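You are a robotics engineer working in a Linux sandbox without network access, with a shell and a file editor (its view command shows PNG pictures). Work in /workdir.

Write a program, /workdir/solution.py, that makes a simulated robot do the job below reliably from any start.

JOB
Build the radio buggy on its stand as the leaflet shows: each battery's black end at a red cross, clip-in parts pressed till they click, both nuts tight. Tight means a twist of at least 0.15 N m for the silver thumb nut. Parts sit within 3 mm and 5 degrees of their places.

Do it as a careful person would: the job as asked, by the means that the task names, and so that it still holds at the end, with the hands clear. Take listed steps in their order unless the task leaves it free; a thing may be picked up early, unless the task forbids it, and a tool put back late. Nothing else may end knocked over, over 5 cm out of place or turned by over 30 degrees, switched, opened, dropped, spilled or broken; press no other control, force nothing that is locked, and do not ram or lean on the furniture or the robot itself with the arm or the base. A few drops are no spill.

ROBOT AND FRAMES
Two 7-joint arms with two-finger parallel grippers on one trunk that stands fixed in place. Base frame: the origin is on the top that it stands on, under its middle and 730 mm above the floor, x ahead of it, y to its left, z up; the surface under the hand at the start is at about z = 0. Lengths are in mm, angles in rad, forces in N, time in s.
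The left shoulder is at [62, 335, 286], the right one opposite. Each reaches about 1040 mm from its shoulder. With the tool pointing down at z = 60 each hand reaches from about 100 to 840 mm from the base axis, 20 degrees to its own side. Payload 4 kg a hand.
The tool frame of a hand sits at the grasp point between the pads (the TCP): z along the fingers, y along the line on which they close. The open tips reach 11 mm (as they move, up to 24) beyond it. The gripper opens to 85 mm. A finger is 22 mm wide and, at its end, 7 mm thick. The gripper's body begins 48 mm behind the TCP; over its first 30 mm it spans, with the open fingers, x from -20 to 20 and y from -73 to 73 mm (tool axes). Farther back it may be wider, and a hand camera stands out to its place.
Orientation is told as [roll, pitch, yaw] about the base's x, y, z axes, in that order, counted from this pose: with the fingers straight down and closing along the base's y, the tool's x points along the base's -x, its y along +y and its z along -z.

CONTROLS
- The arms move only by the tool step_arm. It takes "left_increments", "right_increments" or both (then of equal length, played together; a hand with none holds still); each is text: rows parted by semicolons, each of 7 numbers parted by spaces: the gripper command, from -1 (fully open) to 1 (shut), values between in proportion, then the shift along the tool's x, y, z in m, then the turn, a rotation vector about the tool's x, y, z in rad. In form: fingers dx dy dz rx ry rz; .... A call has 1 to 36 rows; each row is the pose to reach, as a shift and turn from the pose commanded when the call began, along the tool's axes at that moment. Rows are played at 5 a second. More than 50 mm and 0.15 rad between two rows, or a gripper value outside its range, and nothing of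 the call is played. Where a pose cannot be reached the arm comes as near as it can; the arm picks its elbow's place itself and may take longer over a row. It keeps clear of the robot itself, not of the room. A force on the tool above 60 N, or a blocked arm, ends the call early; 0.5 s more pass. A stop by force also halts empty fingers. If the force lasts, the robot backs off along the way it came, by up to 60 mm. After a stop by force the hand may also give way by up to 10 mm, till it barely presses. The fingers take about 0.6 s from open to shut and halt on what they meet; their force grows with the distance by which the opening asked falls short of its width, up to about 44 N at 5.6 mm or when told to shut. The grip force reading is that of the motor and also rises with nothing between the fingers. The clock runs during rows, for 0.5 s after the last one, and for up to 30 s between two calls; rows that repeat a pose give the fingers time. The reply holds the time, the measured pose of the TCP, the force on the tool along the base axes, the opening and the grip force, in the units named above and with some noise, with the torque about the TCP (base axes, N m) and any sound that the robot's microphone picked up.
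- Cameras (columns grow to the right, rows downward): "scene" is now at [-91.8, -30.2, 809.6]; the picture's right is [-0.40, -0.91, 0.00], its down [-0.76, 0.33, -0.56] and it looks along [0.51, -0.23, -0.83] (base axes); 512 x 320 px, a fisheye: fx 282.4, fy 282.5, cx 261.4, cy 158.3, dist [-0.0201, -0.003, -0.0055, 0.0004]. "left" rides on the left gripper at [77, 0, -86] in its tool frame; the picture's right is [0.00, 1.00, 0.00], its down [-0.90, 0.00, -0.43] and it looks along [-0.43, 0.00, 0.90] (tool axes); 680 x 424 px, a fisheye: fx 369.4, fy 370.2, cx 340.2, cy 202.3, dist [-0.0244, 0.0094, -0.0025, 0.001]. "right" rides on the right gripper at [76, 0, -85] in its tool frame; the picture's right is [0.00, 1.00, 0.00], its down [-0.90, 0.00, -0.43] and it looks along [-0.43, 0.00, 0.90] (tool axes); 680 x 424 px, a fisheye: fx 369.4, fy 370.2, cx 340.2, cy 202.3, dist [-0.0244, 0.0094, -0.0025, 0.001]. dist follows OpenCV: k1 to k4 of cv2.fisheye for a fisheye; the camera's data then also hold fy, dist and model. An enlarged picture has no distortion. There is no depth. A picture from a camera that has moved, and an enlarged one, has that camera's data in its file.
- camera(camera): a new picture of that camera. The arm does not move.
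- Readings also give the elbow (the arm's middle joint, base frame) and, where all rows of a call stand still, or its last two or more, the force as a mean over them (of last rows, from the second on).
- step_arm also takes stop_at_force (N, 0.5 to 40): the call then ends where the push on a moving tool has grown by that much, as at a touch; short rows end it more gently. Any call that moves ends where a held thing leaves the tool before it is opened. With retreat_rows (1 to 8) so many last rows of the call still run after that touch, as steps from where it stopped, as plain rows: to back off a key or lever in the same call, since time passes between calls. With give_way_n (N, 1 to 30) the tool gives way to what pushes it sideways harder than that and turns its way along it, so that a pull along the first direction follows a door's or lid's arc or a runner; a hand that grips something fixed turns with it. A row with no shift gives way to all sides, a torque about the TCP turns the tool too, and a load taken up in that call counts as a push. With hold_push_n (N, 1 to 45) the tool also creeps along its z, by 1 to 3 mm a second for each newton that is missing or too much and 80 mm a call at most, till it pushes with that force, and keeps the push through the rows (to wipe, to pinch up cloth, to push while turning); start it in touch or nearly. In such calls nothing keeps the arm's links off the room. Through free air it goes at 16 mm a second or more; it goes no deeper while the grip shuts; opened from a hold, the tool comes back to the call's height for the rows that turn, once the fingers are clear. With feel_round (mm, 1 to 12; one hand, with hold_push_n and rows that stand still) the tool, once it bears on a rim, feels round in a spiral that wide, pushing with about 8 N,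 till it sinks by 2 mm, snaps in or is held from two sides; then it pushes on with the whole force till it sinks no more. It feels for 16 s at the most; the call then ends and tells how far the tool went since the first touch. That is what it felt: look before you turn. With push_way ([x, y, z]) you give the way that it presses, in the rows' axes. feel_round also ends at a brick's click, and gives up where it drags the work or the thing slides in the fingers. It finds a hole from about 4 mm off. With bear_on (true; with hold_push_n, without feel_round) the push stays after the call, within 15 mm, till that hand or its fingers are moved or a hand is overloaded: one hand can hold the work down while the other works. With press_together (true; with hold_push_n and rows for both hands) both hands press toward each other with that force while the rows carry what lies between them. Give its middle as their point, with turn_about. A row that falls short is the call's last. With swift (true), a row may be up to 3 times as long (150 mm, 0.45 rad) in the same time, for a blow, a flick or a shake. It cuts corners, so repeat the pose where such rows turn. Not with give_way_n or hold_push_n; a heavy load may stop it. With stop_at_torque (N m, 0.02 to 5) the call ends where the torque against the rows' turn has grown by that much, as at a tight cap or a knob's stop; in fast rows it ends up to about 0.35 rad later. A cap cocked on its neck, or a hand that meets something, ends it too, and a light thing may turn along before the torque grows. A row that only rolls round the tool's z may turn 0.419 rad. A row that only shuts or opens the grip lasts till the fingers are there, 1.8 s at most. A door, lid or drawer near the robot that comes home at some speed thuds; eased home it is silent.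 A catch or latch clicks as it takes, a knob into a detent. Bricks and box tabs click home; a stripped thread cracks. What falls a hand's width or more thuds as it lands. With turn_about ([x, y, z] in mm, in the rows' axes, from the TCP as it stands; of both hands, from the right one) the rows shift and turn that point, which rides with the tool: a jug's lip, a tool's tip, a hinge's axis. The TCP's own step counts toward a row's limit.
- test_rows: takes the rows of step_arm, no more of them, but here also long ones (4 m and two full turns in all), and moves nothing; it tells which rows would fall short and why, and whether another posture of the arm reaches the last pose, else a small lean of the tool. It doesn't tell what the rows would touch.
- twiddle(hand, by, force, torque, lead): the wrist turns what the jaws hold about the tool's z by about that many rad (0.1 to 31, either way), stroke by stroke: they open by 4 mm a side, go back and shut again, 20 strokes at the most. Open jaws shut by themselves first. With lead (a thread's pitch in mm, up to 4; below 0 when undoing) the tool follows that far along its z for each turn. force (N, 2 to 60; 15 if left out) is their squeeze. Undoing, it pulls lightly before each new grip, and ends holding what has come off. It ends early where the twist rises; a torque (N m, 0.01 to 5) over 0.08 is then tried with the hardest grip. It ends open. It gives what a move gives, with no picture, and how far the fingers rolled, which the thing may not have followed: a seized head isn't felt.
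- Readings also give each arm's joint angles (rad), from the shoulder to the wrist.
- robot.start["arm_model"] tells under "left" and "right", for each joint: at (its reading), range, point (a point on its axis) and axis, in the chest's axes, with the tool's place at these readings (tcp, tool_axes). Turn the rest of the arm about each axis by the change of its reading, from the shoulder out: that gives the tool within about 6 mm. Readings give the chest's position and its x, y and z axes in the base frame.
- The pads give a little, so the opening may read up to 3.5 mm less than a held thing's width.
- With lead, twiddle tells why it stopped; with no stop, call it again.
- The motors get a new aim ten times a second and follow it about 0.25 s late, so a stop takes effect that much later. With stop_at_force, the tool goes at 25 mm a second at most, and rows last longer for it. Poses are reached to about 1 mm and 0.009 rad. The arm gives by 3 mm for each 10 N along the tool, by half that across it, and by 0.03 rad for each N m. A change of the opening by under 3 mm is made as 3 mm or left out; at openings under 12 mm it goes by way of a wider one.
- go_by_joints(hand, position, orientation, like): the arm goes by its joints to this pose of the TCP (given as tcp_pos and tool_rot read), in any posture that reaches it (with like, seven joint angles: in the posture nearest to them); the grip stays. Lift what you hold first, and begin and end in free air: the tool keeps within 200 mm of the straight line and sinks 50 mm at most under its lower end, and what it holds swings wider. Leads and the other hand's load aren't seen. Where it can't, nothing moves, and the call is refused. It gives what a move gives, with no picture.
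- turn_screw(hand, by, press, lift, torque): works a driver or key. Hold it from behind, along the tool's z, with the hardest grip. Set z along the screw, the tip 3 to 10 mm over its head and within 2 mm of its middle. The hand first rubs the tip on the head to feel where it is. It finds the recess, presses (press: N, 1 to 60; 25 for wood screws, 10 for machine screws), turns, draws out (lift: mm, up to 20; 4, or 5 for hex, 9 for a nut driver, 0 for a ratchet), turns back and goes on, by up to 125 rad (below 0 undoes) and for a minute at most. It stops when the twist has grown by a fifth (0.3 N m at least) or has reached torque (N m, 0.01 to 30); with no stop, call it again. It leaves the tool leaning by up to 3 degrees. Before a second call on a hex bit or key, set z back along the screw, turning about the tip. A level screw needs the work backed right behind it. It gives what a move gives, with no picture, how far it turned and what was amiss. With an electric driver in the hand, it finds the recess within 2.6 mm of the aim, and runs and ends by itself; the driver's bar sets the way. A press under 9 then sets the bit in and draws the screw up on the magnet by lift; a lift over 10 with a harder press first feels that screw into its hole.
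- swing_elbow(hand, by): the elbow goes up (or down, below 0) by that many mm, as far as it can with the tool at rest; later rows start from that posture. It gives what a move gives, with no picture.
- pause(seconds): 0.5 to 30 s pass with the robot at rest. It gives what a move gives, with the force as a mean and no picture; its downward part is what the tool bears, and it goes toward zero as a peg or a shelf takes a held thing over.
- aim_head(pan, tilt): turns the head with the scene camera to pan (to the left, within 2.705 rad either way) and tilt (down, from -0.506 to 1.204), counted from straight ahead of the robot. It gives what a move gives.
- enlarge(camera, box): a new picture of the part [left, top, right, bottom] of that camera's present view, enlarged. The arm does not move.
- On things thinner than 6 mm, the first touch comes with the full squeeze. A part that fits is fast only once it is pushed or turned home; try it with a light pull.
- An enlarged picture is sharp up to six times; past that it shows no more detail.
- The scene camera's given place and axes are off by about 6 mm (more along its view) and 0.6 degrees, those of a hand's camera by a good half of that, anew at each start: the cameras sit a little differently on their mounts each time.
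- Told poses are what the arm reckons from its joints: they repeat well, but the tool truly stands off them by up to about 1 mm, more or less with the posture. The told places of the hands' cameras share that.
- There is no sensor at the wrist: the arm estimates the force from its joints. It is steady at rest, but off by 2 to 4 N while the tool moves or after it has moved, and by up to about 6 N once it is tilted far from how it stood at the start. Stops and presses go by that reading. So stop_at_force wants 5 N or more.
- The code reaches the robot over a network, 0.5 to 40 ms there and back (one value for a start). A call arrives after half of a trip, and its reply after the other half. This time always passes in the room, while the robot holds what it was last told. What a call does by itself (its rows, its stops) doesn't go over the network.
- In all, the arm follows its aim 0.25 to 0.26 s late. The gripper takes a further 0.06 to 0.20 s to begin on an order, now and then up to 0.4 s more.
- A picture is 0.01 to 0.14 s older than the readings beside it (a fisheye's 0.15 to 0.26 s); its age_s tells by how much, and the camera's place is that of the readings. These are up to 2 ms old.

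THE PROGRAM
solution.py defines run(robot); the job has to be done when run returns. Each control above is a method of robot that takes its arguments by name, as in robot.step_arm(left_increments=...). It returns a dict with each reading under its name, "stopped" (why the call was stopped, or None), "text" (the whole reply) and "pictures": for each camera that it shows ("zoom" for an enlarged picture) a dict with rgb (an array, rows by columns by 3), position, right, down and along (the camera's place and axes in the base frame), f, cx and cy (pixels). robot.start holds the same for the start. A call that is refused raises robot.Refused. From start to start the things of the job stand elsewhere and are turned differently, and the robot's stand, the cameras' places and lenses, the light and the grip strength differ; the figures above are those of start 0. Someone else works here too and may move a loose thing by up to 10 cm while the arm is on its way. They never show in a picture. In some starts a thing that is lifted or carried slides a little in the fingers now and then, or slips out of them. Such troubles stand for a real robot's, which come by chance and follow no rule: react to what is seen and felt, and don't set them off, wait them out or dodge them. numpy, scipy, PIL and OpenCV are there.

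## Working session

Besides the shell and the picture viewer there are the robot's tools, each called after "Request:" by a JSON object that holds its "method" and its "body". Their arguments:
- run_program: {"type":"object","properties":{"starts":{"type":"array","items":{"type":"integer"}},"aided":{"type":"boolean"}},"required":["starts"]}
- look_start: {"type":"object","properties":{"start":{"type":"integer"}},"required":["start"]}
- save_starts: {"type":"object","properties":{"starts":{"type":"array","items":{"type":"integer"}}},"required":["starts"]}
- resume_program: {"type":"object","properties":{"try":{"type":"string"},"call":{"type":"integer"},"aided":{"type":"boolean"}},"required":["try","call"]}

Start 0 reads:
time_s: 0.0
left_tcp_pos: [452.8, 79.8, 346.3]
left_tool_rot: [0.0, 0.0, 0.002]
left_ft_force: [0.0, 0.0, 0.0]
left_wrist_torque: [0.0, 0.0, 0.0]
left_finger_gap: 85.2
left_gripper_force: 0.2
left_joint angles: [0.374, 0.389, -0.304, 1.262, 0.115, 1.506, 2.478]
left_elbow: [209.1, 277.8, 676.0]
right_tcp_pos: [493.4, -227.7, 268.0]
right_tool_rot: [0.0, 0.0, 0.0]
right_ft_force: [0.0, 0.0, 0.0]
right_wrist_torque: [0.0, 0.0, 0.0]
right_finger_gap: 85.2
right_gripper_force: 0.2
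right_joint angles: [-0.428, 0.581, -1.089, 1.518, 0.522, 1.358, 2.436]
right_elbow: [262.0, -432.2, 641.1]
chest position: [0.2, 0.1, 285.8]
chest axes: [[1.0, 0.0004, 0.0], [-0.0004, 1.0, 0.0], [0.0, 0.0, 1.0]]
head pan, tilt: [-0.417, 0.974]
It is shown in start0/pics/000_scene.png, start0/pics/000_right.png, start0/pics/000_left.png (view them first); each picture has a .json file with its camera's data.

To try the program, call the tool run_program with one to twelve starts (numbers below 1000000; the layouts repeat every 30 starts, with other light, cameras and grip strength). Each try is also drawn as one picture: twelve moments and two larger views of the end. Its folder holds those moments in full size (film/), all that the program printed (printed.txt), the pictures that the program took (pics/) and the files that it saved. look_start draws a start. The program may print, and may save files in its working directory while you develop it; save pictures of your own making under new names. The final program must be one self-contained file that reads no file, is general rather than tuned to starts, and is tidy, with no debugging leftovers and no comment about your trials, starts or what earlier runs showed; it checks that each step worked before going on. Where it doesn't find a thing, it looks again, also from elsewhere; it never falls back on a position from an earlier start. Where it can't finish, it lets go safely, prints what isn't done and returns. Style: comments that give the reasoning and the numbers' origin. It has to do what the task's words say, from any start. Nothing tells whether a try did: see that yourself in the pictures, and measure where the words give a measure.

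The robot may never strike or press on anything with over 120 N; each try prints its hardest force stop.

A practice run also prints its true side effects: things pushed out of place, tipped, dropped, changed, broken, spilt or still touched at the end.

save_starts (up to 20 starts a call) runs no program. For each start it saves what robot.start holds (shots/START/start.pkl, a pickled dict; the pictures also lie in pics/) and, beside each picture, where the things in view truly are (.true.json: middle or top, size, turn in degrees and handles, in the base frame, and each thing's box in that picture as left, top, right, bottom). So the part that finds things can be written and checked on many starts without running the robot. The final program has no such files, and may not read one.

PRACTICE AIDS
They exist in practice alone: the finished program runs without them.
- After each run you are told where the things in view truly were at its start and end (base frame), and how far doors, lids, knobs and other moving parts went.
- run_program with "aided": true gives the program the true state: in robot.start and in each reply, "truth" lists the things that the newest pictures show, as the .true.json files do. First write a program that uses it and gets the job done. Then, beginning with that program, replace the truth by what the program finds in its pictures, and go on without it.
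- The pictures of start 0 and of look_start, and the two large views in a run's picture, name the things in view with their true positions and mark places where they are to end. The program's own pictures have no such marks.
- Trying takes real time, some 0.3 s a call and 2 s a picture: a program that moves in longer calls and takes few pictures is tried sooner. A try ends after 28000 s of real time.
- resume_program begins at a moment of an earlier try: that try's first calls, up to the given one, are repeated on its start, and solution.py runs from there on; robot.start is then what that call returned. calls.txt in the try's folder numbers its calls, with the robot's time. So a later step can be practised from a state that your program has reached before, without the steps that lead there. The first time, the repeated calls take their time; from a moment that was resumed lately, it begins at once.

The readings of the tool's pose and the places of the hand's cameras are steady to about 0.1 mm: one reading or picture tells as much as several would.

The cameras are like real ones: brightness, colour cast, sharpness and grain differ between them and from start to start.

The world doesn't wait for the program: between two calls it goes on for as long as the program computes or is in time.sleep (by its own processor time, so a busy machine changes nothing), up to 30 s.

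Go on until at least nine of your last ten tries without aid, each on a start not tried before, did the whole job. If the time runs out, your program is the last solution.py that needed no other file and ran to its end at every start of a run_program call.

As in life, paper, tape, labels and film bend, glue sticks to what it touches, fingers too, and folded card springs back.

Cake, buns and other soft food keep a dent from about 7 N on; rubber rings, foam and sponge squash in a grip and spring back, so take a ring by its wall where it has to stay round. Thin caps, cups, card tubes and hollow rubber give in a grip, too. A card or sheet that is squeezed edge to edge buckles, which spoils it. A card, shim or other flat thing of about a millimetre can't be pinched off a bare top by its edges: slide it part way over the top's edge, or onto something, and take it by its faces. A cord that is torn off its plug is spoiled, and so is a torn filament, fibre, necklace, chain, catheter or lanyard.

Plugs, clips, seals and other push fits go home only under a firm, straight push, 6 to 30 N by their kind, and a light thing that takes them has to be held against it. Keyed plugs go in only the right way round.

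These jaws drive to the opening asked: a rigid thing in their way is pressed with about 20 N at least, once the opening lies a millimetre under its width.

```bash
cd /workdir; ls -laR . | head -100; nproc; free -g; python3 -c "import sys; print(sys.version)"; pip list 2>/dev/null
```

```text
.:
total 16
drwxr-xr-x  4 agent agent 4096 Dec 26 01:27 .
drwxr-xr-x 22 root  root  4096 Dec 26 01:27 ..
drwxr-xr-x  2 agent agent 4096 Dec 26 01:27 pics
drwxr-xr-x  3 agent agent 4096 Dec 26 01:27 start0

./pics:
total 8
drwxr-xr-x 2 agent agent 4096 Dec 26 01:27 .
drwxr-xr-x 4 agent agent 4096 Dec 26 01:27 ..

./start0:
total 12
drwxr-xr-x 3 agent agent 4096 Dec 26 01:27 .
drwxr-xr-x 4 agent agent 4096 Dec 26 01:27 ..
drwxr-xr-x 2 agent agent 4096 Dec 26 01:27 pics

./start0/pics:
total 1068
drwxr-xr-x 2 agent agent   4096 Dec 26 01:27 .
drwxr-xr-x 3 agent agent   4096 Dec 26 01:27 ..
-rw-r--r-- 1 agent agent    267 Jan  1  1970 000_left.json
-rw-r--r-- 1 agent agent 386879 Jan  1  1970 000_left.png
-rw-r--r-- 1 agent agent    270 Jan  1  1970 000_right.json
-rw-r--r-- 1 agent agent 404393 Jan  1  1970 000_right.png
-rw-r--r-- 1 agent agent    273 Jan  1  1970 000_scene.json
-rw-r--r-- 1 agent agent 276497 Jan  1  1970 000_scene.png
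2
               total        used        free      shared  buff/cache   available
Mem:               3           0           3           0           0           3
Swap:              0           0           0
3.13.15 (main, Aug  5 2026, 12:25:43) [GCC 15.3.0]
```

View /workdir/start0/pics/000_scene.png

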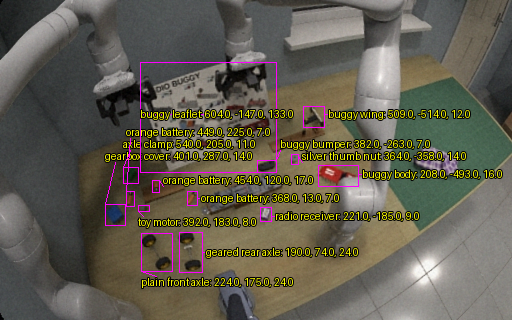

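View /workdir/start0/pics/000_right.png

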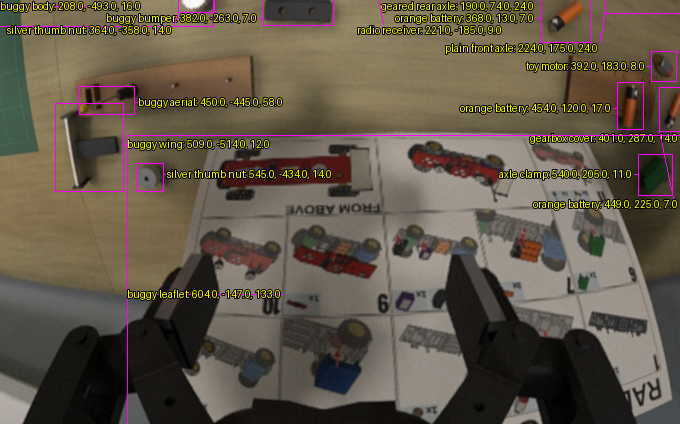

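View /workdir/start0/pics/000_left.png

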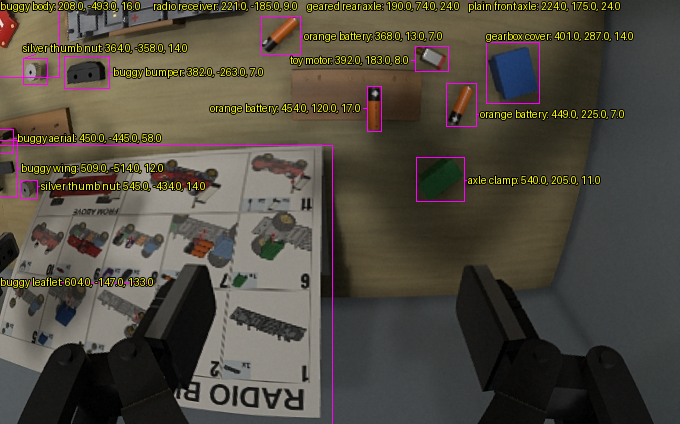

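Request:
{"method": "save_starts", "body": {"starts": [0,1,2,3,4,5,6,7,8,9]}}

```text
shots/0: start.pkl, pics/000_scene.true.json, pics/000_right.true.json, pics/000_left.true.json
shots/1: start.pkl, pics/000_scene.true.json, pics/000_right.true.json, pics/000_left.true.json
shots/2: start.pkl, pics/000_scene.true.json, pics/000_right.true.json, pics/000_left.true.json
shots/3: start.pkl, pics/000_scene.true.json, pics/000_right.true.json, pics/000_left.true.json
shots/4: start.pkl, pics/000_scene.true.json, pics/000_right.true.json, pics/000_left.true.json
shots/5: start.pkl, pics/000_scene.true.json, pics/000_right.true.json, pics/000_left.true.json
shots/6: start.pkl, pics/000_scene.true.json, pics/000_right.true.json, pics/000_left.true.json
shots/7: start.pkl, pics/000_scene.true.json, pics/000_right.true.json, pics/000_left.true.json
shots/8: start.pkl, pics/000_scene.true.json, pics/000_right.true.json, pics/000_left.true.json
shots/9: start.pkl, pics/000_scene.true.json, pics/000_right.true.json, pics/000_left.true.json
```

```bash
cd /workdir; cat start0/pics/*.json; python3 -c "
import numpy, scipy, PIL, cv2
print(numpy.__version__, scipy.__version__, PIL.__version__, cv2.__version__)
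import pkgutil
print([m.name for m in pkgutil.iter_modules() if not m.name.startswith('_')])"
```

```text
{"position": [376.5, 79.9, 432.6], "right": [-0.0005, 1.0, 0.0003], "down": [0.9033, 0.0003, 0.4291], "along": [0.4291, 0.0005, -0.9033], "f": 369.4, "cx": 340.2, "cy": 202.3, "fy": 370.2, "dist": [-0.0244, 0.0094, -0.0025, 0.001], "model": "fisheye", "age_s": 0.203}{"position": [416.7, -227.3, 352.6], "right": [0.0005, 1.0, -0.0004], "down": [0.9033, -0.0002, 0.4292], "along": [0.4292, -0.0006, -0.9033], "f": 369.4, "cx": 340.2, "cy": 202.3, "fy": 370.2, "dist": [-0.0244, 0.0094, -0.0025, 0.001], "model": "fisheye", "age_s": 0.17}{"position": [-91.8, -30.2, 809.6], "right": [-0.4044, -0.9146, 0.0], "down": [-0.7562, 0.3344, -0.5625], "along": [0.5144, -0.2275, -0.8268], "f": 282.4, "cx": 261.4, "cy": 158.3, "fy": 282.5, "dist": [-0.0201, -0.003, -0.0055, 0.0004], "model": "fisheye", "age_s": 0.209}2.3.5 1.16.1 12.3.0 4.12.0
['cv2', 'robot_link', 'abc', 'antigravity', 'argparse', 'ast', 'asyncio', 'base64', 'bdb', 'bisect', 'bz2', 'cProfile', 'calendar', 'cmd', 'code', 'codecs', 'codeop', 'collections', 'colorsys', 'compileall', 'concurrent', 'configparser', 'contextlib', 'contextvars', 'copy', 'copyreg', 'csv', 'ctypes', 'curses', 'dataclasses', 'datetime', 'dbm', 'decimal', 'difflib', 'dis', 'doctest', 'email', 'encodings', 'ensurepip', 'enum', 'filecmp', 'fileinput', 'fnmatch', 'fractions', 'ftplib', 'functools', 'genericpath', 'getopt', 'getpass', 'gettext', 'glob', 'graphlib', 'gzip', 'hashlib', 'heapq', 'hmac', 'html', 'http', 'idlelib', 'imaplib', 'importlib', 'inspect', 'io', 'ipaddress', 'json', 'keyword', 'linecache', 'locale', 'logging', 'lzma', 'mailbox', 'mimetypes', 'modulefinder', 'multiprocessing', 'netrc', 'ntpath', 'nturl2path', 'numbers', 'opcode',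 'operator', 'optparse', 'os', 'pathlib', 'pdb', 'pickle', 'pickletools', 'pkgutil', 'platform', 'plistlib', 'poplib', 'posixpath', 'pprint', 'profile', 'pstats', 'pty', 'py_compile', 'pyclbr', 'pydoc', 'pydoc_data', 'queue', 'quopri', 'random', 're', 'reprlib', 'rlcompleter', 'runpy', 'sched', 'secrets', 'selectors', 'shelve', 'shlex', 'shutil', 'signal', 'site', 'smtplib', 'socket', 'socketserver', 'sqlite3', 'sre_compile', 'sre_constants', 'sre_parse', 'ssl', 'stat', 'statistics', 'string', 'stringprep', 'struct', 'subprocess', 'symtable', 'sysconfig', 'tabnanny', 'tarfile', 'tempfile', 'test', 'textwrap', 'this', 'threading', 'timeit', 'tkinter', 'token', 'tokenize', 'tomllib', 'trace', 'traceback', 'tracemalloc', 'tty', 'turtle', 'turtledemo', 'types', 'typing', 'unittest', 'urllib', 'uuid', 'venv', 'warnings', 'wave', 'weakref', 'webbrowser', 'wsgiref', 'xml', 'xmlrpc', 'zipapp', 'zipfile', 'zipimport', 'zoneinfo', 'array', 'binascii', 'cmath', 'fcntl', 'grp', 'math', 'mmap', 'pyexpat', 'readline', 'resource', 'select', 'syslog', 'termios', 'unicodedata', 'xxlimited', 'xxlimited_35', 'xxsubtype', 'zlib', 'OpenGL', 'PIL', 'absl', 'etils', 'fsspec', 'glfw', 'importlib_resources', 'mujoco', 'numpy', 'scipy', 'typing_extensions', 'zipp']
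```

```bash
cd /workdir; ls -R shots/0; cat shots/0/pics/000_scene.true.json; echo; python3 -c "
import pickle
s=pickle.load(open('shots/0/start.pkl','rb'))
for k,v in s.items():
    if k=='pictures':
        for c,p in v.items(): print(c,{a:(b.shape if a=='rgb' else b) for a,b in p.items()})
    else: print(k, repr(v))
"
```

```text
shots/0:
pics
start.pkl

shots/0/pics:
000_left.json
000_left.png
000_left.true.json
000_right.json
000_right.png
000_right.true.json
000_scene.json
000_scene.png
000_scene.true.json
{"time_s": 0.0, "things": [{"name": "geared rear axle", "centre": [190.0, 74.0, 24.0], "size": [48.0, 108.0, 48.0], "yaw": -95.0, "tilt": 23, "foot_top_z": [-8.0, 55.0], "box": [179, 232, 202, 272]}, {"name": "plain front axle", "centre": [224.0, 175.0, 24.0], "size": [48.0, 108.0, 48.0], "yaw": -74.0, "tilt": 8, "foot_top_z": [-3.0, 51.0], "box": [141, 233, 172, 271]}, {"name": "buggy body", "centre": [208.0, -493.0, 16.0], "size": [220.0, 56.0, 33.0], "yaw": 37.0, "tilt": 0, "foot_top_z": [0.0, 33.0], "box": [318, 165, 358, 186]}, {"name": "toy motor", "centre": [392.0, 183.0, 8.0], "size": [15.0, 34.0, 20.0], "yaw": -114.0, "tilt": 90, "foot_top_z": [0.0, 15.0], "box": [138, 205, 149, 211]}, {"name": "gearbox cover", "centre": [401.0, 287.0, 14.0], "size": [46.0, 54.0, 29.0], "yaw": 111.0, "tilt": 0, "foot_top_z": [0.0, 29.0], "box": [105, 204, 125, 225]}, {"name": "axle clamp", "centre": [540.0, 205.0, 11.0], "size": [28.0, 54.0, 23.0], "yaw": -139.0, "tilt": 0, "foot_top_z": [0.0, 23.0], "box": [123, 167, 138, 183]}, {"name": "orange battery", "centre": [449.0, 225.0, 7.0], "size": [50.0, 14.0, 14.0], "yaw": -21.0, "tilt": 0, "foot_top_z": [0.0, 14.0], "box": [126, 191, 134, 206]}, {"name": "orange battery", "centre": [454.0, 120.0, 17.0], "size": [50.0,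 14.0, 14.0], "yaw": -178.0, "tilt": 0, "foot_top_z": [10.0, 24.0], "box": [152, 180, 159, 192]}, {"name": "orange battery", "centre": [368.0, 13.0, 7.0], "size": [50.0, 14.0, 14.0], "yaw": -48.0, "tilt": 40, "foot_top_z": [-3.0, 17.0], "box": [187, 191, 197, 205]}, {"name": "radio receiver", "centre": [221.0, -185.0, 9.0], "size": [24.0, 36.0, 17.0], "yaw": 48.0, "tilt": 0, "foot_top_z": [0.0, 17.0], "box": [260, 207, 271, 221]}, {"name": "buggy bumper", "centre": [382.0, -263.0, 7.0], "size": [28.0, 62.0, 14.0], "yaw": 176.0, "tilt": 0, "foot_top_z": [0.0, 14.0], "box": [257, 160, 276, 172]}, {"name": "silver thumb nut", "centre": [364.0, -358.0, 14.0], "size": [26.0, 26.0, 28.0], "yaw": 43.0, "tilt": 0, "foot_top_z": [0.0, 28.0], "box": [291, 154, 298, 164]}, {"name": "silver thumb nut", "centre": [545.0, -434.0, 14.0], "size": [26.0, 26.0, 28.0], "yaw": -92.0, "tilt": 0, "foot_top_z": [0.0, 28.0]}, {"name": "buggy aerial", "centre": [450.0, -445.0, 58.0], "size": [12.0, 12.0, 91.0], "yaw": -90.0, "tilt": 0, "foot_top_z": [12.0, 103.0]}, {"name": "buggy wing", "centre": [509.0, -514.0, 12.0], "size": [34.0, 89.0, 66.0], "yaw": 87.0, "tilt": 75, "foot_top_z": [-13.0, 37.0], "box": [303, 106, 324, 127]}, {"name": "buggy leaflet", "centre": [604.0, -147.0, 133.0], "size": [420.0, 193.0, 265.0], "yaw": -88.0, "tilt": 0, "foot_top_z": [0.0, 265.0], "box": [140, 62, 276, 172]}]}
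stopped None
text 'time_s: 0.0\nleft_tcp_pos: [452.8, 79.8, 346.3]\nleft_tool_rot: [0.0, 0.0, 0.002]\nleft_ft_force: [0.0, 0.0, 0.0]\nleft_wrist_torque: [0.0, 0.0, 0.0]\nleft_finger_gap: 85.2\nleft_gripper_force: 0.2\nleft_joint angles: [0.374, 0.389, -0.304, 1.262, 0.115, 1.506, 2.478]\nleft_elbow: [209.1, 277.8, 676.0]\nright_tcp_pos: [493.4, -227.7, 268.0]\nright_tool_rot: [0.0, 0.0, 0.0]\nright_ft_force: [0.0, 0.0, 0.0]\nright_wrist_torque: [0.0, 0.0, 0.0]\nright_finger_gap: 85.2\nright_gripper_force: 0.2\nright_joint angles: [-0.428, 0.581, -1.089, 1.518, 0.522, 1.358, 2.436]\nright_elbow: [262.0, -432.2, 641.1]\nchest position: [0.2, 0.1, 285.8]\nchest axes: [[1.0, 0.0004, 0.0], [-0.0004, 1.0, 0.0], [0.0, 0.0, 1.0]]\nhead pan, tilt: [-0.417, 0.974]'
time_s 0.0
left_tcp_pos [452.8, 79.8, 346.3]
left_tool_rot [0.0, 0.0, 0.002]
left_ft_force [0.0, 0.0, 0.0]
left_wrist_torque [0.0, 0.0, 0.0]
left_finger_gap 85.2
left_gripper_force 0.2
left_joint angles [0.374, 0.389, -0.304, 1.262, 0.115, 1.506, 2.478]
left_elbow [209.1, 277.8, 676.0]
right_tcp_pos [493.4, -227.7, 268.0]
right_tool_rot [0.0, 0.0, 0.0]
right_ft_force [0.0, 0.0, 0.0]
right_wrist_torque [0.0, 0.0, 0.0]
right_finger_gap 85.2
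right_gripper_force 0.2
right_joint angles [-0.428, 0.581, -1.089, 1.518, 0.522, 1.358, 2.436]
right_elbow [262.0, -432.2, 641.1]
chest position [0.2, 0.1, 285.8]
chest axes [[1.0, 0.0004, 0.0], [-0.0004, 1.0, 0.0], [0.0, 0.0, 1.0]]
head pan, tilt [-0.417, 0.974]
scene {'position': array([-91.8, -30.2, 809.6]), 'right': array([-0.4044, -0.9146,  0.    ]), 'down': array([-0.7562,  0.3344, -0.5625]), 'along': array([ 0.5144, -0.2275, -0.8268]), 'f': 282.4, 'cx': 261.4, 'cy': 158.3, 'fy': 282.5, 'dist': array([-0.0201, -0.003 , -0.0055,  0.0004]), 'model': 'fisheye', 'age_s': 0.209, 'rgb': (320, 512, 3)}
right {'position': array([ 416.7, -227.3,  352.6]), 'right': array([ 5.e-04,  1.e+00, -4.e-04]), 'down': array([ 9.033e-01, -2.000e-04,  4.292e-01]), 'along': array([ 4.292e-01, -6.000e-04, -9.033e-01]), 'f': 369.4, 'cx': 340.2, 'cy': 202.3, 'fy': 370.2, 'dist': array([-0.0244,  0.0094, -0.0025,  0.001 ]), 'model': 'fisheye', 'age_s': 0.17, 'rgb': (424, 680, 3)}
left {'position': array([376.5,  79.9, 432.6]), 'right': array([-5.e-04,  1.e+00,  3.e-04]), 'down': array([9.033e-01, 3.000e-04, 4.291e-01]), 'along': array([ 4.291e-01,  5.000e-04, -9.033e-01]), 'f': 369.4, 'cx': 340.2, 'cy': 202.3, 'fy': 370.2, 'dist': array([-0.0244,  0.0094, -0.0025,  0.001 ]), 'model': 'fisheye', 'age_s': 0.203, 'rgb': (424, 680, 3)}
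arm_model {'left': {'at': [0.37298, 0.38991, -0.30316, 1.26205, 0.11467, 1.50604, 2.47872], 'range': [[-3.05433, 3.05433], [-2.19911, 2.19911], [-3.05433, 3.05433], [0.03491, 2.53073], [-3.05433, 3.05433], [-2.04204, 2.04204], [-3.05433, 3.05433]], 'point': [[60.0, 330.0, -128.3], [62.0, 335.0, 0.0], [138.8, 311.8, 194.6], [209.4, 277.6, 389.9], [369.6, 144.8, 377.2], [452.9, 79.7, 370.4], [452.9, 79.6, 202.9]], 'axis': [[0.0, 0.0, -1.0], [0.3643, 0.9313, 0.0], [0.354, -0.1385, 0.9249], [0.6049, 0.7882, -0.1135], [0.7871, -0.6134, -0.0646], [0.6147, 0.7888, 0.0008], [0.0005, 0.0006, -1.0]], 'slides': [False, False, False, False, False, False, False], 'tcp': [452.9, 79.7, 60.9], 'tool_axes': [[-1.0, -0.0009, -0.0005], [-0.0009, 1.0, 0.0006], [0.0005, 0.0006, -1.0]]}, 'right': {'at': [-0.42743, 0.58119, -1.08943, 1.51844, 0.52168, 1.35856, 2.43665], 'range': [[-3.05433, 3.05433], [-2.19911, 2.19911], [-3.05433, 3.05433], [0.03491, 2.53073], [-3.05433, 3.05433], [-2.04204, 2.04204], [-3.05433, 3.05433]], 'point': [[60.0, -330.0, -128.3], [57.8, -334.9, 0.0], [160.3, -388.6, 175.9], [262.3, -431.8, 354.8], [414.5, -295.1, 314.1], [493.2, -227.9, 291.8], [493.2, -227.8, 124.4]], 'axis': [[0.0, 0.0, 1.0], [0.4145, 0.9101, 0.0], [-0.4997, 0.2276, -0.8358], [-0.4823, 0.7284, 0.4867], [-0.7447, -0.6335, 0.2101], [-0.648, 0.7616, -0.0005], [-0.0008, 0.0001, 1.0]], 'slides': [False, False, False, False, False, False, False], 'tcp': [493.4, -227.8, -17.7], 'tool_axes': [[-1.0, 0.0, -0.0008], [0.0, 1.0, -0.0001], [0.0008, -0.0001, -1.0]]}}
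```

Request:
{"method": "look_start", "body": {"start": 1}}

```text
time_s: 0.0
left_tcp_pos: [467.6, 276.7, 323.0]
left_tool_rot: [0.001, 0.0, 0.0]
left_ft_force: [0.0, 0.0, 0.0]
left_wrist_torque: [0.0, 0.0, 0.0]
left_finger_gap: 85.1
left_gripper_force: 0.0
left_joint angles: [-0.667, 0.538, -1.306, 1.494, 0.518, 1.504, 2.505]
left_elbow: [219.2, 468.0, 650.1]
right_tcp_pos: [426.9, -170.3, 349.9]
right_tool_rot: [0.0, 0.0, 0.003]
right_ft_force: [0.0, 0.0, 0.0]
right_wrist_torque: [0.0, 0.0, 0.0]
right_finger_gap: 85.1
right_gripper_force: 0.2
right_joint angles: [-0.173, 0.298, -0.794, 1.461, 0.213, 1.471, 2.524]
right_elbow: [176.0, -357.9, 688.8]
chest position: [0.0, -0.1, 285.8]
chest axes: [[1.0, 0.0004, 0.0], [-0.0004, 1.0, 0.0], [0.0, 0.0, 1.0]]
head pan, tilt: [0.346, 0.89]
pictures: runs/002_start1/pics/000_scene.png, runs/002_start1/pics/000_right.png, runs/002_start1/pics/000_left.png
```

View /workdir/runs/002_start1/pics/000_scene.png

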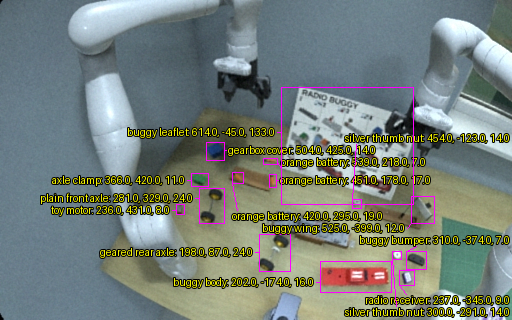

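```bash
cd /workdir; mkdir -p tools view; cat > tools/mont.py <<'E'
import sys, numpy as np
from PIL import Image, ImageDraw
# usage: mont.py out cols scale files...
out, cols, sc = sys.argv[1], int(sys.argv[2]), float(sys.argv[3])
ims=[Image.open(f).convert('RGB') for f in sys.argv[4:]]
ims=[i.resize((int(i.width*sc),int(i.height*sc)),Image.LANCZOS) for i in ims]
w=max(i.width for i in ims);h=max(i.height for i in ims)
rows=(len(ims)+cols-1)//cols
M=Image.new('RGB',(w*cols,h*rows))
d=ImageDraw.Draw(M)
for k,i in enumerate(ims):
    M.paste(i,((k%cols)*w,(k//cols)*h))
    d.text(((k%cols)*w+3,(k//cols)*h+3),'/'.join(sys.argv[4+k].split('/')[-3:]),fill=(255,255,0))
M.save(out)
E
python3 tools/mont.py view/a.png 3 1.2 shots/[0-8]/pics/000_scene.png
```

```text
(no output)
```

View /workdir/view/a.png

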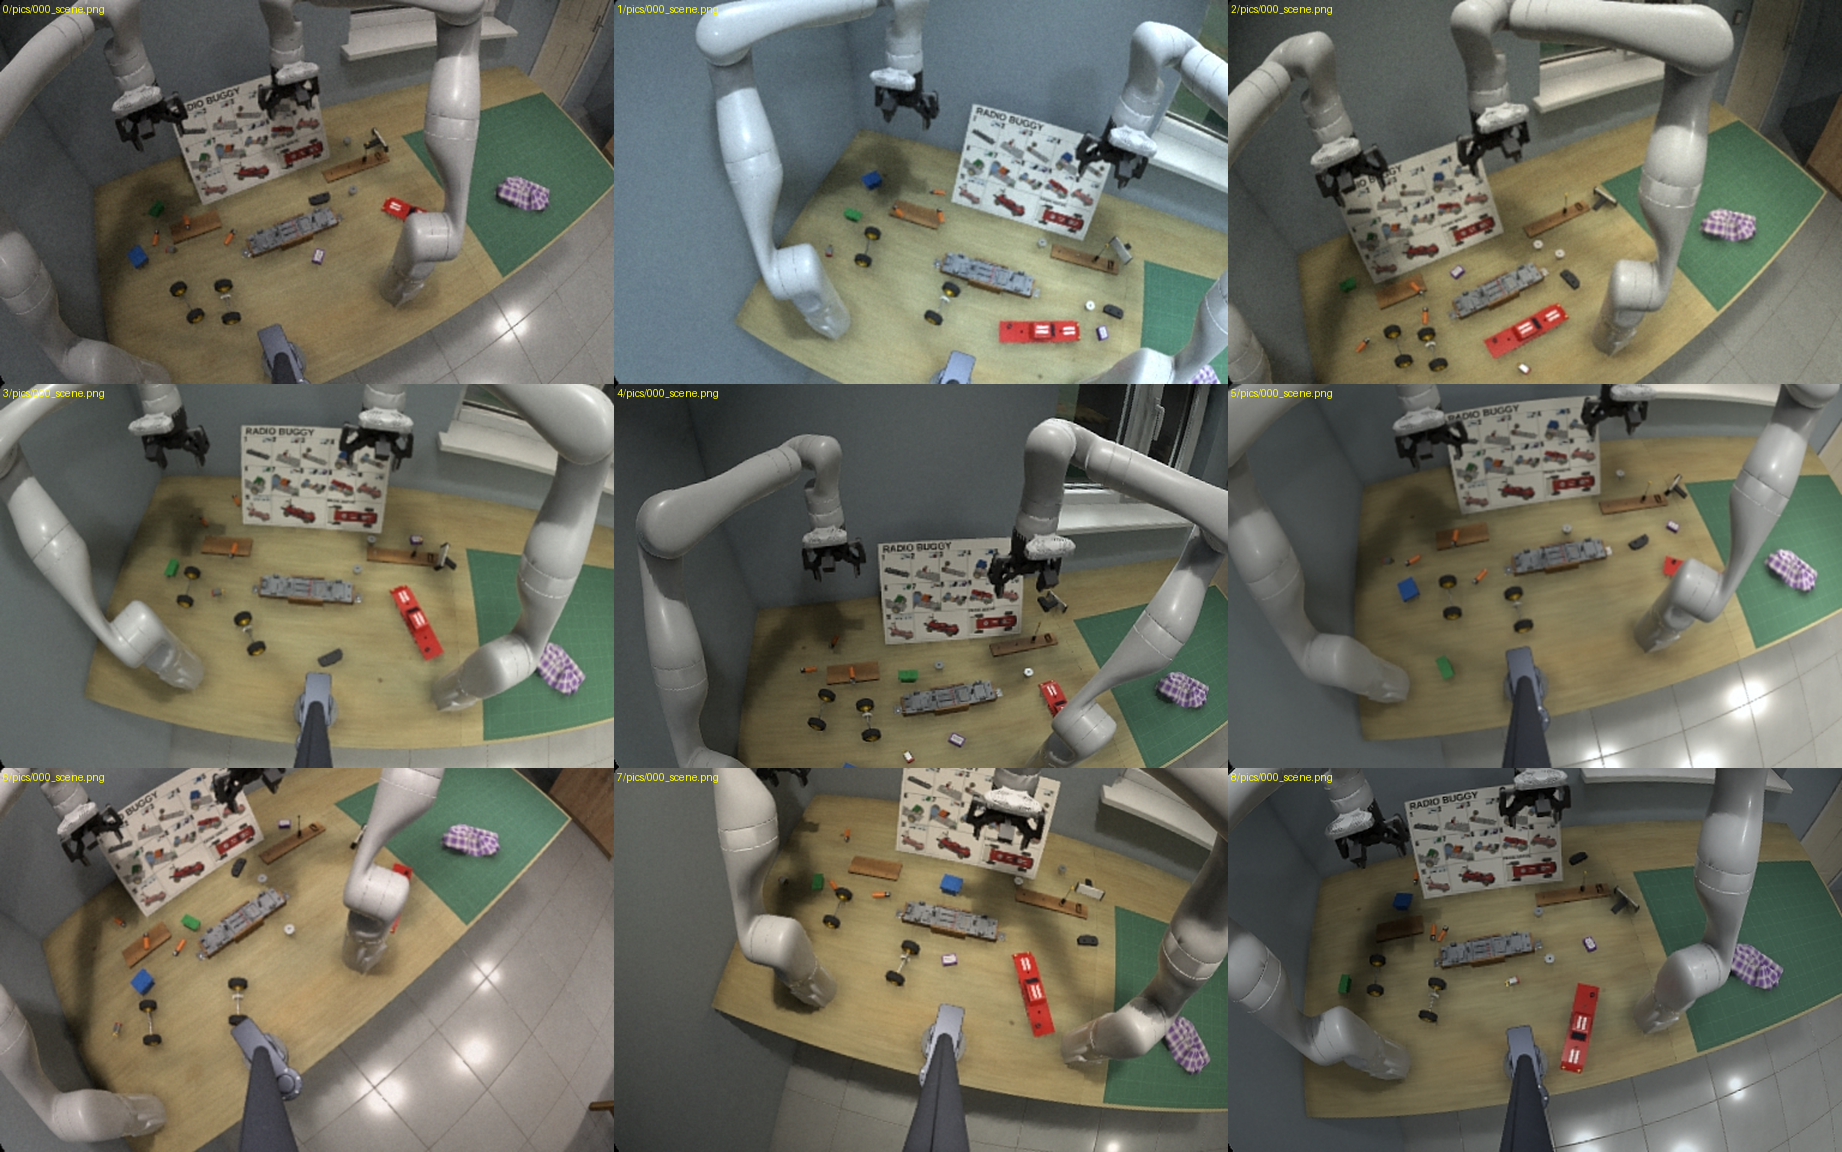

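```bash
cd /workdir; cat > tools/base.py <<'E'
import numpy as np, cv2, pickle, json
from scipy.spatial.transform import Rotation as Rot
R0 = np.diag([-1., 1., -1.])
def rot_of(rpy): return Rot.from_euler('xyz', rpy).as_matrix() @ R0
def rpy_of(R): return Rot.from_matrix(R @ R0).as_euler('xyz')
def down(yaw, pitch=0., roll=0.):
    return Rot.from_euler('z', yaw).as_matrix() @ Rot.from_euler('y', pitch).as_matrix() @ Rot.from_euler('x', roll).as_matrix() @ R0
class Arm:
    def __init__(s, robot, name):
        s.r, s.n = robot, name
        s.p = np.array(robot.start[name+'_tcp_pos'], float)
        s.R = rot_of(robot.start[name+'_tool_rot'])
        s.g = -1.
        s.last = robot.start
    def rows(s, poses):
        out = []
        for p, R, g in poses:
            d = s.R.T @ (p - s.p) / 1000
            rv = Rot.from_matrix(s.R.T @ R).as_rotvec()
            out.append(' '.join('%.6f' % v for v in (g, *d, *rv)))
        return ';'.join(out)
    def move(s, p=None, R=None, g=None, step=45., astep=0.14, hold=0, **kw):
        p = s.p if p is None else np.array(p, float); R = s.R if R is None else R
        g = s.g if g is None else g
        rv = Rot.from_matrix(s.R.T @ R).as_rotvec()
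        n = max(1, int(np.ceil(max(np.linalg.norm(p - s.p) / step, np.linalg.norm(rv) / astep))))
        poses = [(s.p + (p - s.p) * k / n, s.R @ Rot.from_rotvec(rv * k / n).as_matrix(), g) for k in range(1, n + 1)]
        poses += [poses[-1]] * hold
        for i in range(0, len(poses), 36):
            ch = poses[i:i + 36]
            r = s.r.step_arm(**{s.n + '_increments': s.rows(ch)}, **kw)
            s.last = r; s.g = g
            if r['stopped']:
                print('STOP', r['stopped'])
                s.p = np.array(r[s.n + '_tcp_pos'], float); s.R = rot_of(r[s.n + '_tool_rot'])
                return r
            s.p, s.R = ch[-1][0], ch[-1][1]
        return r
def save(name, pic):
    cv2.imwrite(name + '.png', pic['rgb'][..., ::-1])
    json.dump({k: (v.tolist() if hasattr(v, 'tolist') else v) for k, v in pic.items() if k != 'rgb'}, open(name + '.json', 'w'))
E
cat tools/base.py > solution.py; cat >> solution.py <<'E'
def run(robot):
    print(robot.start.keys())
    print(robot.start.get('truth'))
    L, Rr = Arm(robot, 'left'), Arm(robot, 'right')
    r = L.move([400, 300, 350])
    print(r['text']); print(r['pictures'].keys())
    # leaflet
    r = Rr.move([430, -147, 290], down(0, -0.35))
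    print(r['text'])
    r = robot.camera(camera='right'); print(r.keys(), r['text'])
    for i in range(4):
        for j in range(3):
            b = [100 + i*120, 20+j*100, 100+i*120+160, 20+j*100+120]
            r = robot.enlarge(camera='right', box=b)
    print(r['text'], {k: (v.shape if k == 'rgb' else v) for k, v in r['pictures']['zoom'].items()})
    r = Rr.move([360, -130, 200], down(0, 0.3))
    r = robot.camera(camera='right')
    print(r.get('truth'))
E
```

```text
(no output)
```

Request:
{"method": "run_program", "body": {"starts": [0], "aided": true}}

```text
start 0: the program ran to its end; ended at 5 s after 17 calls; force stops 0; side effects: none; picture: runs/003_start0/film.png
truly, at the start (base frame, mm): geared rear axle middle [190.0, 74.0, 24.0], turned -95.0 degrees; plain front axle middle [224.0, 175.0, 24.0], turned -74.0 degrees; buggy body middle [208.0, -493.0, 16.0], turned 37.0 degrees; toy motor middle [392.0, 183.0, 8.0], turned -114.0 degrees; gearbox cover middle [401.0, 287.0, 14.0], turned 111.0 degrees; axle clamp middle [540.0, 205.0, 11.0], turned -139.0 degrees; orange battery middle [449.0, 225.0, 7.0], turned -21.0 degrees; orange battery middle [454.0, 120.0, 17.0], turned -178.0 degrees; orange battery middle [368.0, 13.0, 7.0], turned -48.0 degrees; radio receiver middle [221.0, -185.0, 9.0], turned 48.0 degrees; buggy bumper middle [382.0, -263.0, 7.0], turned 176.0 degrees; silver thumb nut middle [364.0, -358.0, 14.0], turned 43.0 degrees; silver thumb nut middle [545.0, -434.0, 14.0], turned -92.0 degrees; buggy aerial middle [450.0, -445.0, 58.0], turned -90.0 degrees; buggy wing middle [509.0, -514.0, 12.0], turned 87.0 degrees; buggy leaflet middle [604.0, -147.0, 133.0], turned -88.0 degrees
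truly, at the end (base frame, mm): geared rear axle middle [190.0, 74.0, 24.0], turned -95.0 degrees; plain front axle middle [224.0, 175.0, 24.0], turned -74.0 degrees; buggy body middle [208.0, -493.0, 16.0], turned 37.0 degrees; toy motor middle [392.0, 183.0, 8.0], turned -114.0 degrees; gearbox cover middle [401.0, 287.0, 14.0], turned 111.0 degrees; axle clamp middle [540.0, 205.0, 11.0], turned -139.0 degrees; orange battery middle [449.0, 225.0, 7.0], turned -21.0 degrees; orange battery middle [454.0, 120.0, 17.0], turned -178.0 degrees; orange battery middle [368.0, 13.0, 7.0], turned -48.0 degrees; radio receiver middle [221.0, -185.0, 9.0], turned 48.0 degrees; buggy bumper middle [382.0, -263.0, 7.0], turned 176.0 degrees; silver thumb nut middle [364.0, -358.0, 14.0], turned 43.0 degrees; silver thumb nut middle [545.0, -434.0, 14.0], turned -92.0 degrees; buggy aerial middle [450.0, -445.0, 58.0], turned -90.0 degrees; buggy wing middle [509.0, -514.0, 12.0], turned 87.0 degrees; buggy chassis middle [310.0, -150.0, 54.0], turned -90.0 degrees
ition': array([ 328.5, -147.6,  343.1]), 'right': array([-0.0043,  1.    ,  0.0038]), 'down': array([7.025e-01, 3.000e-04, 7.118e-01]), 'along': array([ 0.7118,  0.0057, -0.7025]), 'f': 977.6, 'cx': -329.9, 'cy': 67.8, 'age_s': 0.166, 'rgb': (680, 680, 3)}
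[{'name': 'geared rear axle', 'centre': [190.0, 74.0, 24.0], 'size': [48.0, 108.0, 48.0], 'yaw': -95.0, 'tilt': 23, 'foot_top_z': [-8.0, 55.0]}, {'name': 'plain front axle', 'centre': [224.0, 175.0, 24.0], 'size': [48.0, 108.0, 48.0], 'yaw': -74.0, 'tilt': 8, 'foot_top_z': [-3.0, 51.0]}, {'name': 'buggy body', 'centre': [208.0, -493.0, 16.0], 'size': [220.0, 56.0, 33.0], 'yaw': 37.0, 'tilt': 0, 'foot_top_z': [0.0, 33.0]}, {'name': 'toy motor', 'centre': [392.0, 183.0, 8.0], 'size': [15.0, 34.0, 20.0], 'yaw': -114.0, 'tilt': 90, 'foot_top_z': [0.0, 15.0]}, {'name': 'gearbox cover', 'centre': [401.0, 287.0, 14.0], 'size': [46.0, 54.0, 29.0], 'yaw': 111.0, 'tilt': 0, 'foot_top_z': [0.0, 29.0]}, {'name': 'axle clamp', 'centre': [540.0, 205.0, 11.0], 'size': [28.0, 54.0, 23.0], 'yaw': -139.0, 'tilt': 0, 'foot_top_z': [0.0, 23.0]}, {'name': 'orange battery', 'centre': [449.0, 225.0, 7.0], 'size': [50.0, 14.0, 14.0], 'yaw': -21.0, 'tilt': 0, 'foot_top_z': [0.0, 14.0]}, {'name': 'orange battery', 'centre': [454.0, 120.0, 17.0], 'size': [50.0, 14.0, 14.0], 'yaw': -178.0, 'tilt': 0, 'foot_top_z': [10.0, 24.0]}, {'name': 'orange battery', 'centre': [368.0, 13.0, 7.0], 'size': [50.0, 14.0, 14.0], 'yaw': -48.0, 'tilt': 40, 'foot_top_z': [-3.0, 17.0]}, {'name': 'radio receiver', 'centre': [221.0, -185.0, 9.0], 'size': [24.0, 36.0, 17.0], 'yaw': 48.0, 'tilt': 0, 'foot_top_z': [0.0, 17.0]}, {'name': 'buggy bumper', 'centre': [382.0, -263.0, 7.0], 'size': [28.0, 62.0, 14.0], 'yaw': 176.0, 'tilt': 0, 'foot_top_z': [0.0, 14.0]}, {'name': 'silver thumb nut', 'centre': [364.0, -358.0, 14.0], 'size': [26.0, 26.0, 28.0], 'yaw': 43.0, 'tilt': 0, 'foot_top_z': [0.0, 28.0]}, {'name': 'silver thumb nut', 'centre': [545.0, -434.0, 14.0], 'size': [26.0, 26.0, 28.0], 'yaw': -92.0, 'tilt': 0, 'foot_top_z':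 [0.0, 28.0]}, {'name': 'buggy aerial', 'centre': [450.0, -445.0, 58.0], 'size': [12.0, 12.0, 91.0], 'yaw': -90.0, 'tilt': 0, 'foot_top_z': [12.0, 103.0]}, {'name': 'buggy wing', 'centre': [509.0, -514.0, 12.0], 'size': [34.0, 89.0, 66.0], 'yaw': 87.0, 'tilt': 75, 'foot_top_z': [-13.0, 37.0]}, {'name': 'buggy chassis', 'centre': [310.0, -150.0, 54.0], 'size': [236.0, 56.0, 52.0], 'yaw': -90.0, 'tilt': 0, 'foot_top_z': [28.0, 80.0]}]
```

```bash
cd /workdir; ls -R runs/003_start0; cut -c1-600 runs/003_start0/printed.txt; cat runs/003_start0/calls.txt | cut -c1-200
```

```text
runs/003_start0:
calls.txt
film
film.png
pics
printed.txt
solution.py

runs/003_start0/film:
00_0s.png
01_0s.png
02_0s.png
03_5s.png
04_5s.png
05_5s.png
06_5s.png
07_5s.png
08_5s.png
09_5s.png
10_5s.png
11_5s.png

runs/003_start0/pics:
000_left.json
000_left.png
000_right.json
000_right.png
000_scene.json
000_scene.png
003_right.json
003_right.png
004_zoom.json
004_zoom.png
005_zoom.json
005_zoom.png
006_zoom.json
006_zoom.png
007_zoom.json
007_zoom.png
008_zoom.json
008_zoom.png
009_zoom.json
009_zoom.png
010_zoom.json
010_zoom.png
011_zoom.json
011_zoom.png
012_zoom.json
012_zoom.png
013_zoom.json
013_zoom.png
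014_zoom.json
014_zoom.png
015_zoom.json
015_zoom.png
018_right.json
018_right.png
dict_keys(['stopped', 'text', 'time_s', 'left_tcp_pos', 'left_tool_rot', 'left_ft_force', 'left_wrist_torque', 'left_finger_gap', 'left_gripper_force', 'left_joint angles', 'left_elbow', 'right_tcp_pos', 'right_tool_rot', 'right_ft_force', 'right_wrist_torque', 'right_finger_gap', 'right_gripper_force', 'right_joint angles', 'right_elbow', 'chest position', 'chest axes', 'head pan, tilt', 'truth', 'pictures', 'arm_model'])
[{'name': 'geared rear axle', 'centre': [190.0, 74.0, 24.0], 'size': [48.0, 108.0, 48.0], 'yaw': -95.0, 'tilt': 23, 'foot_top_z': [-8.0, 55.0]}, {'name': 'plain front axle', 'centre': [224.0, 175.0, 24.0], 'size': [48.0, 108.0, 48.0], 'yaw': -74.0, 'tilt': 8, 'foot_top_z': [-3.0, 51.0]}, {'name': 'buggy body', 'centre': [208.0, -493.0, 16.0], 'size': [220.0, 56.0, 33.0], 'yaw': 37.0, 'tilt': 0, 'foot_top_z': [0.0, 33.0]}, {'name': 'toy motor', 'centre': [392.0, 183.0, 8.0], 'size': [15.0, 34.0, 20.0], 'yaw': -114.0, 'tilt': 90, 'foot_top_z': [0.0, 15.0]}, {'name': 'gearbox cover', 'centre': [4
time_s: 1.8
left_tcp_pos: [399.7, 300.6, 350.9]
left_tool_rot: [-0.004, -0.002, 0.001]
left_ft_force: [0.1, 0.2, -1.4]
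left_wrist_torque: [-0.02, -0.15, 0.01]
left_finger_gap: 85.2
left_gripper_force: 0.0
left_joint angles: [-0.082, 0.075, -0.175, 1.641, 0.01, 1.424, 3.046]
left_elbow: [90.1, 338.0, 704.8]
right_tcp_pos: [493.4, -227.7, 268.0]
right_tool_rot: [0.0, 0.0, 0.0]
right_ft_force: [0.3, -0.1, -0.3]
right_wrist_torque: [0.07, 0.04, 0.07]
right_finger_gap: 85.2
right_gripper_force: 0.1
right_joint angles: [-0.428, 0.581, -1.089, 1.518, 0.522, 1.358, 2.436]
right_elbow: [262.0, -432.2, 641.1]
left joints allow a turn about the tool's z of: [0.0, -6.109]
chest position: [0.2, 0.1, 285.8]
chest axes: [[1.0, 0.0, 0.0], [0.0, 1.0, 0.0], [0.0, 0.0, 1.0]]
head pan, tilt: [-0.417, 0.974]
dict_keys([])
time_s: 2.9
left_tcp_pos: [399.7, 300.0, 350.8]
left_tool_rot: [0.0, 0.0, 0.002]
left_ft_force: [-0.5, -1.4, -1.5]
left_wrist_torque: [0.21, -0.22, -0.01]
left_finger_gap: 85.2
left_gripper_force: 0.1
left_joint angles: [-0.077, 0.079, -0.176, 1.639, 0.014, 1.428, 3.039]
left_elbow: [91.0, 338.0, 705.0]
right_tcp_pos: [430.0, -147.6, 289.8]
right_tool_rot: [0.0, -0.351, 0.003]
right_ft_force: [1.0, -2.1, 0.0]
right_wrist_torque: [0.24, 0.14, 0.05]
right_finger_gap: 85.2
right_gripper_force: 0.1
right_joint angles: [-0.401, 0.225, -1.183, 1.878, 0.545, 0.974, 2.135]
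right_elbow: [137.0, -373.0, 697.1]
right joints allow a turn about the tool's z of: [5.411, -1.571]
chest position: [0.2, 0.1, 285.8]
chest axes: [[1.0, 0.0, 0.0], [0.0, 1.0, 0.0], [0.0, 0.0, 1.0]]
head pan, tilt: [-0.417, 0.974]
dict_keys(['stopped', 'text', 'taken', 'truth', 'pictures']) taken
2.65 times; it has an f, cx and cy of its own {'position': array([ 328.5, -147.6,  343.1]), 'right': array([-0.0043,  1.    ,  0.0038]), 'down': array([7.025e-01, 3.000e-04, 7.118e-01]), 'along': array([ 0.7118,  0.0057, -0.7025]), 'f': 977.6, 'cx': -329.9, 'cy': 67.8, 'age_s': 0.166, 'rgb': (680, 680, 3)}
[{'name': 'geared rear axle', 'centre': [190.0, 74.0, 24.0], 'size': [48.0, 108.0, 48.0], 'yaw': -95.0, 'tilt': 23, 'foot_top_z': [-8.0, 55.0]}, {'name': 'plain front axle', 'centre': [224.0, 175.0, 24.0], 'size': [48.0, 108.0, 48.0], 'yaw': -74.0, 'tilt': 8, 'foot_top_z': [-3.0, 51.0]}, {'name': 'buggy body', 'centre': [208.0, -493.0, 16.0], 'size': [220.0, 56.0, 33.0], 'yaw': 37.0, 'tilt': 0, 'foot_top_z': [0.0, 33.0]}, {'name': 'toy motor', 'centre': [392.0, 183.0, 8.0], 'size': [15.0, 34.0, 20.0], 'yaw': -114.0, 'tilt': 90, 'foot_top_z': [0.0, 15.0]}, {'name': 'gearbox cover', 'centre': [4
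1 1.8 s step_arm
2 2.9 s step_arm
3 2.9 s camera
4 3.0 s enlarge
5 3.0 s enlarge
6 3.1 s enlarge
7 3.1 s enlarge
8 3.2 s enlarge
9 3.2 s enlarge
10 3.3 s enlarge
11 3.3 s enlarge
12 3.3 s enlarge
13 3.4 s enlarge
14 3.4 s enlarge
15 3.5 s enlarge
16 5.0 s step_arm
17 5.1 s camera
```

View /workdir/runs/003_start0/film.png

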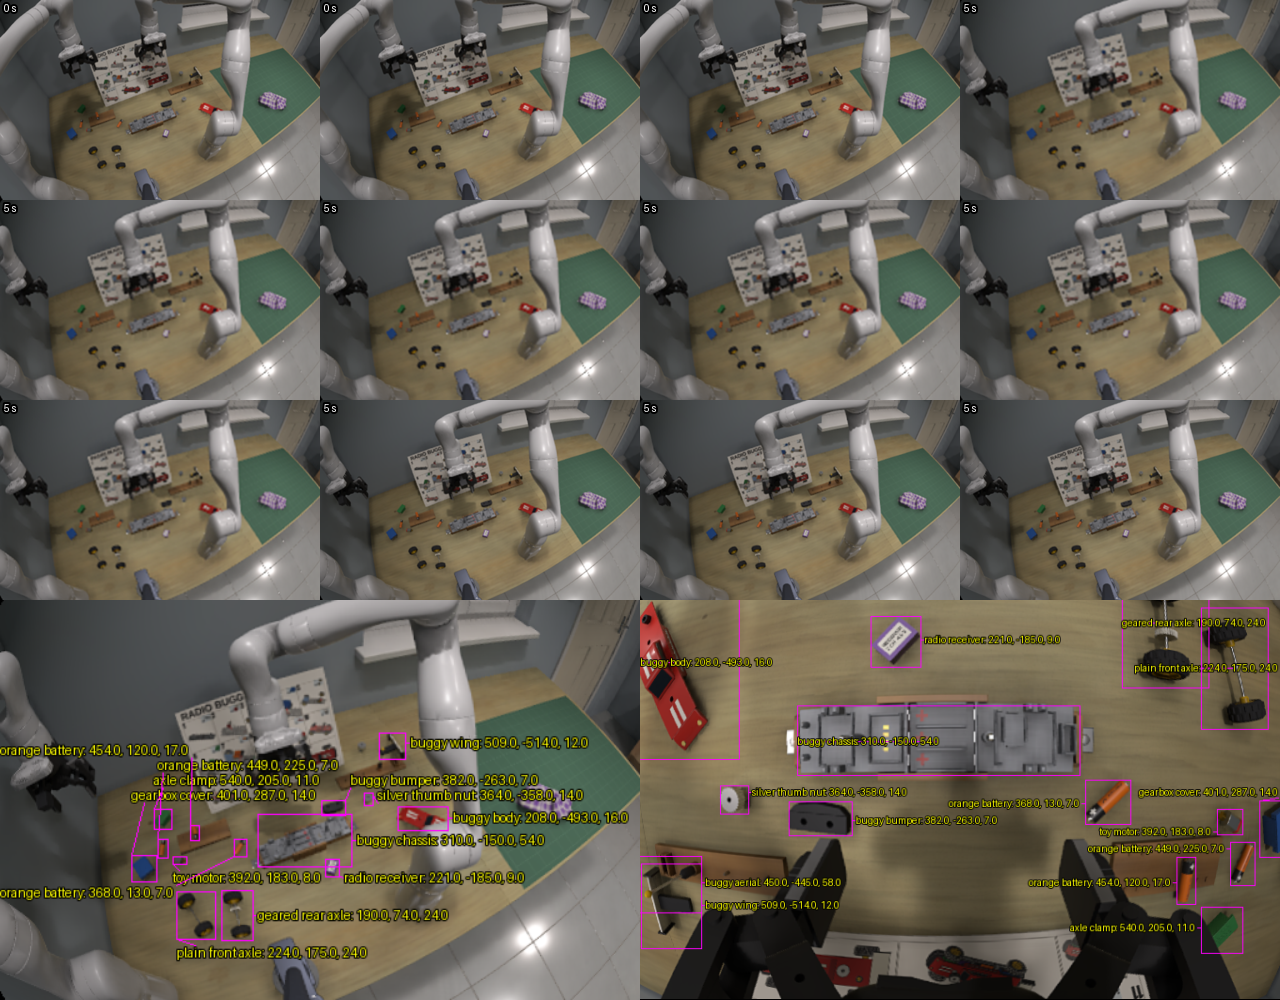

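```bash
cd /workdir; python3 - <<'E'
import cv2
i=cv2.imread('runs/003_start0/pics/003_right.png')
cv2.imwrite('view/a.png',cv2.resize(i[::-1,::-1],None,fx=2,fy=2,interpolation=cv2.INTER_CUBIC))
i=cv2.imread('runs/003_start0/pics/008_zoom.png')
cv2.imwrite('view/b.png',i[::-1,::-1])
E
```

```text
(no output)
```

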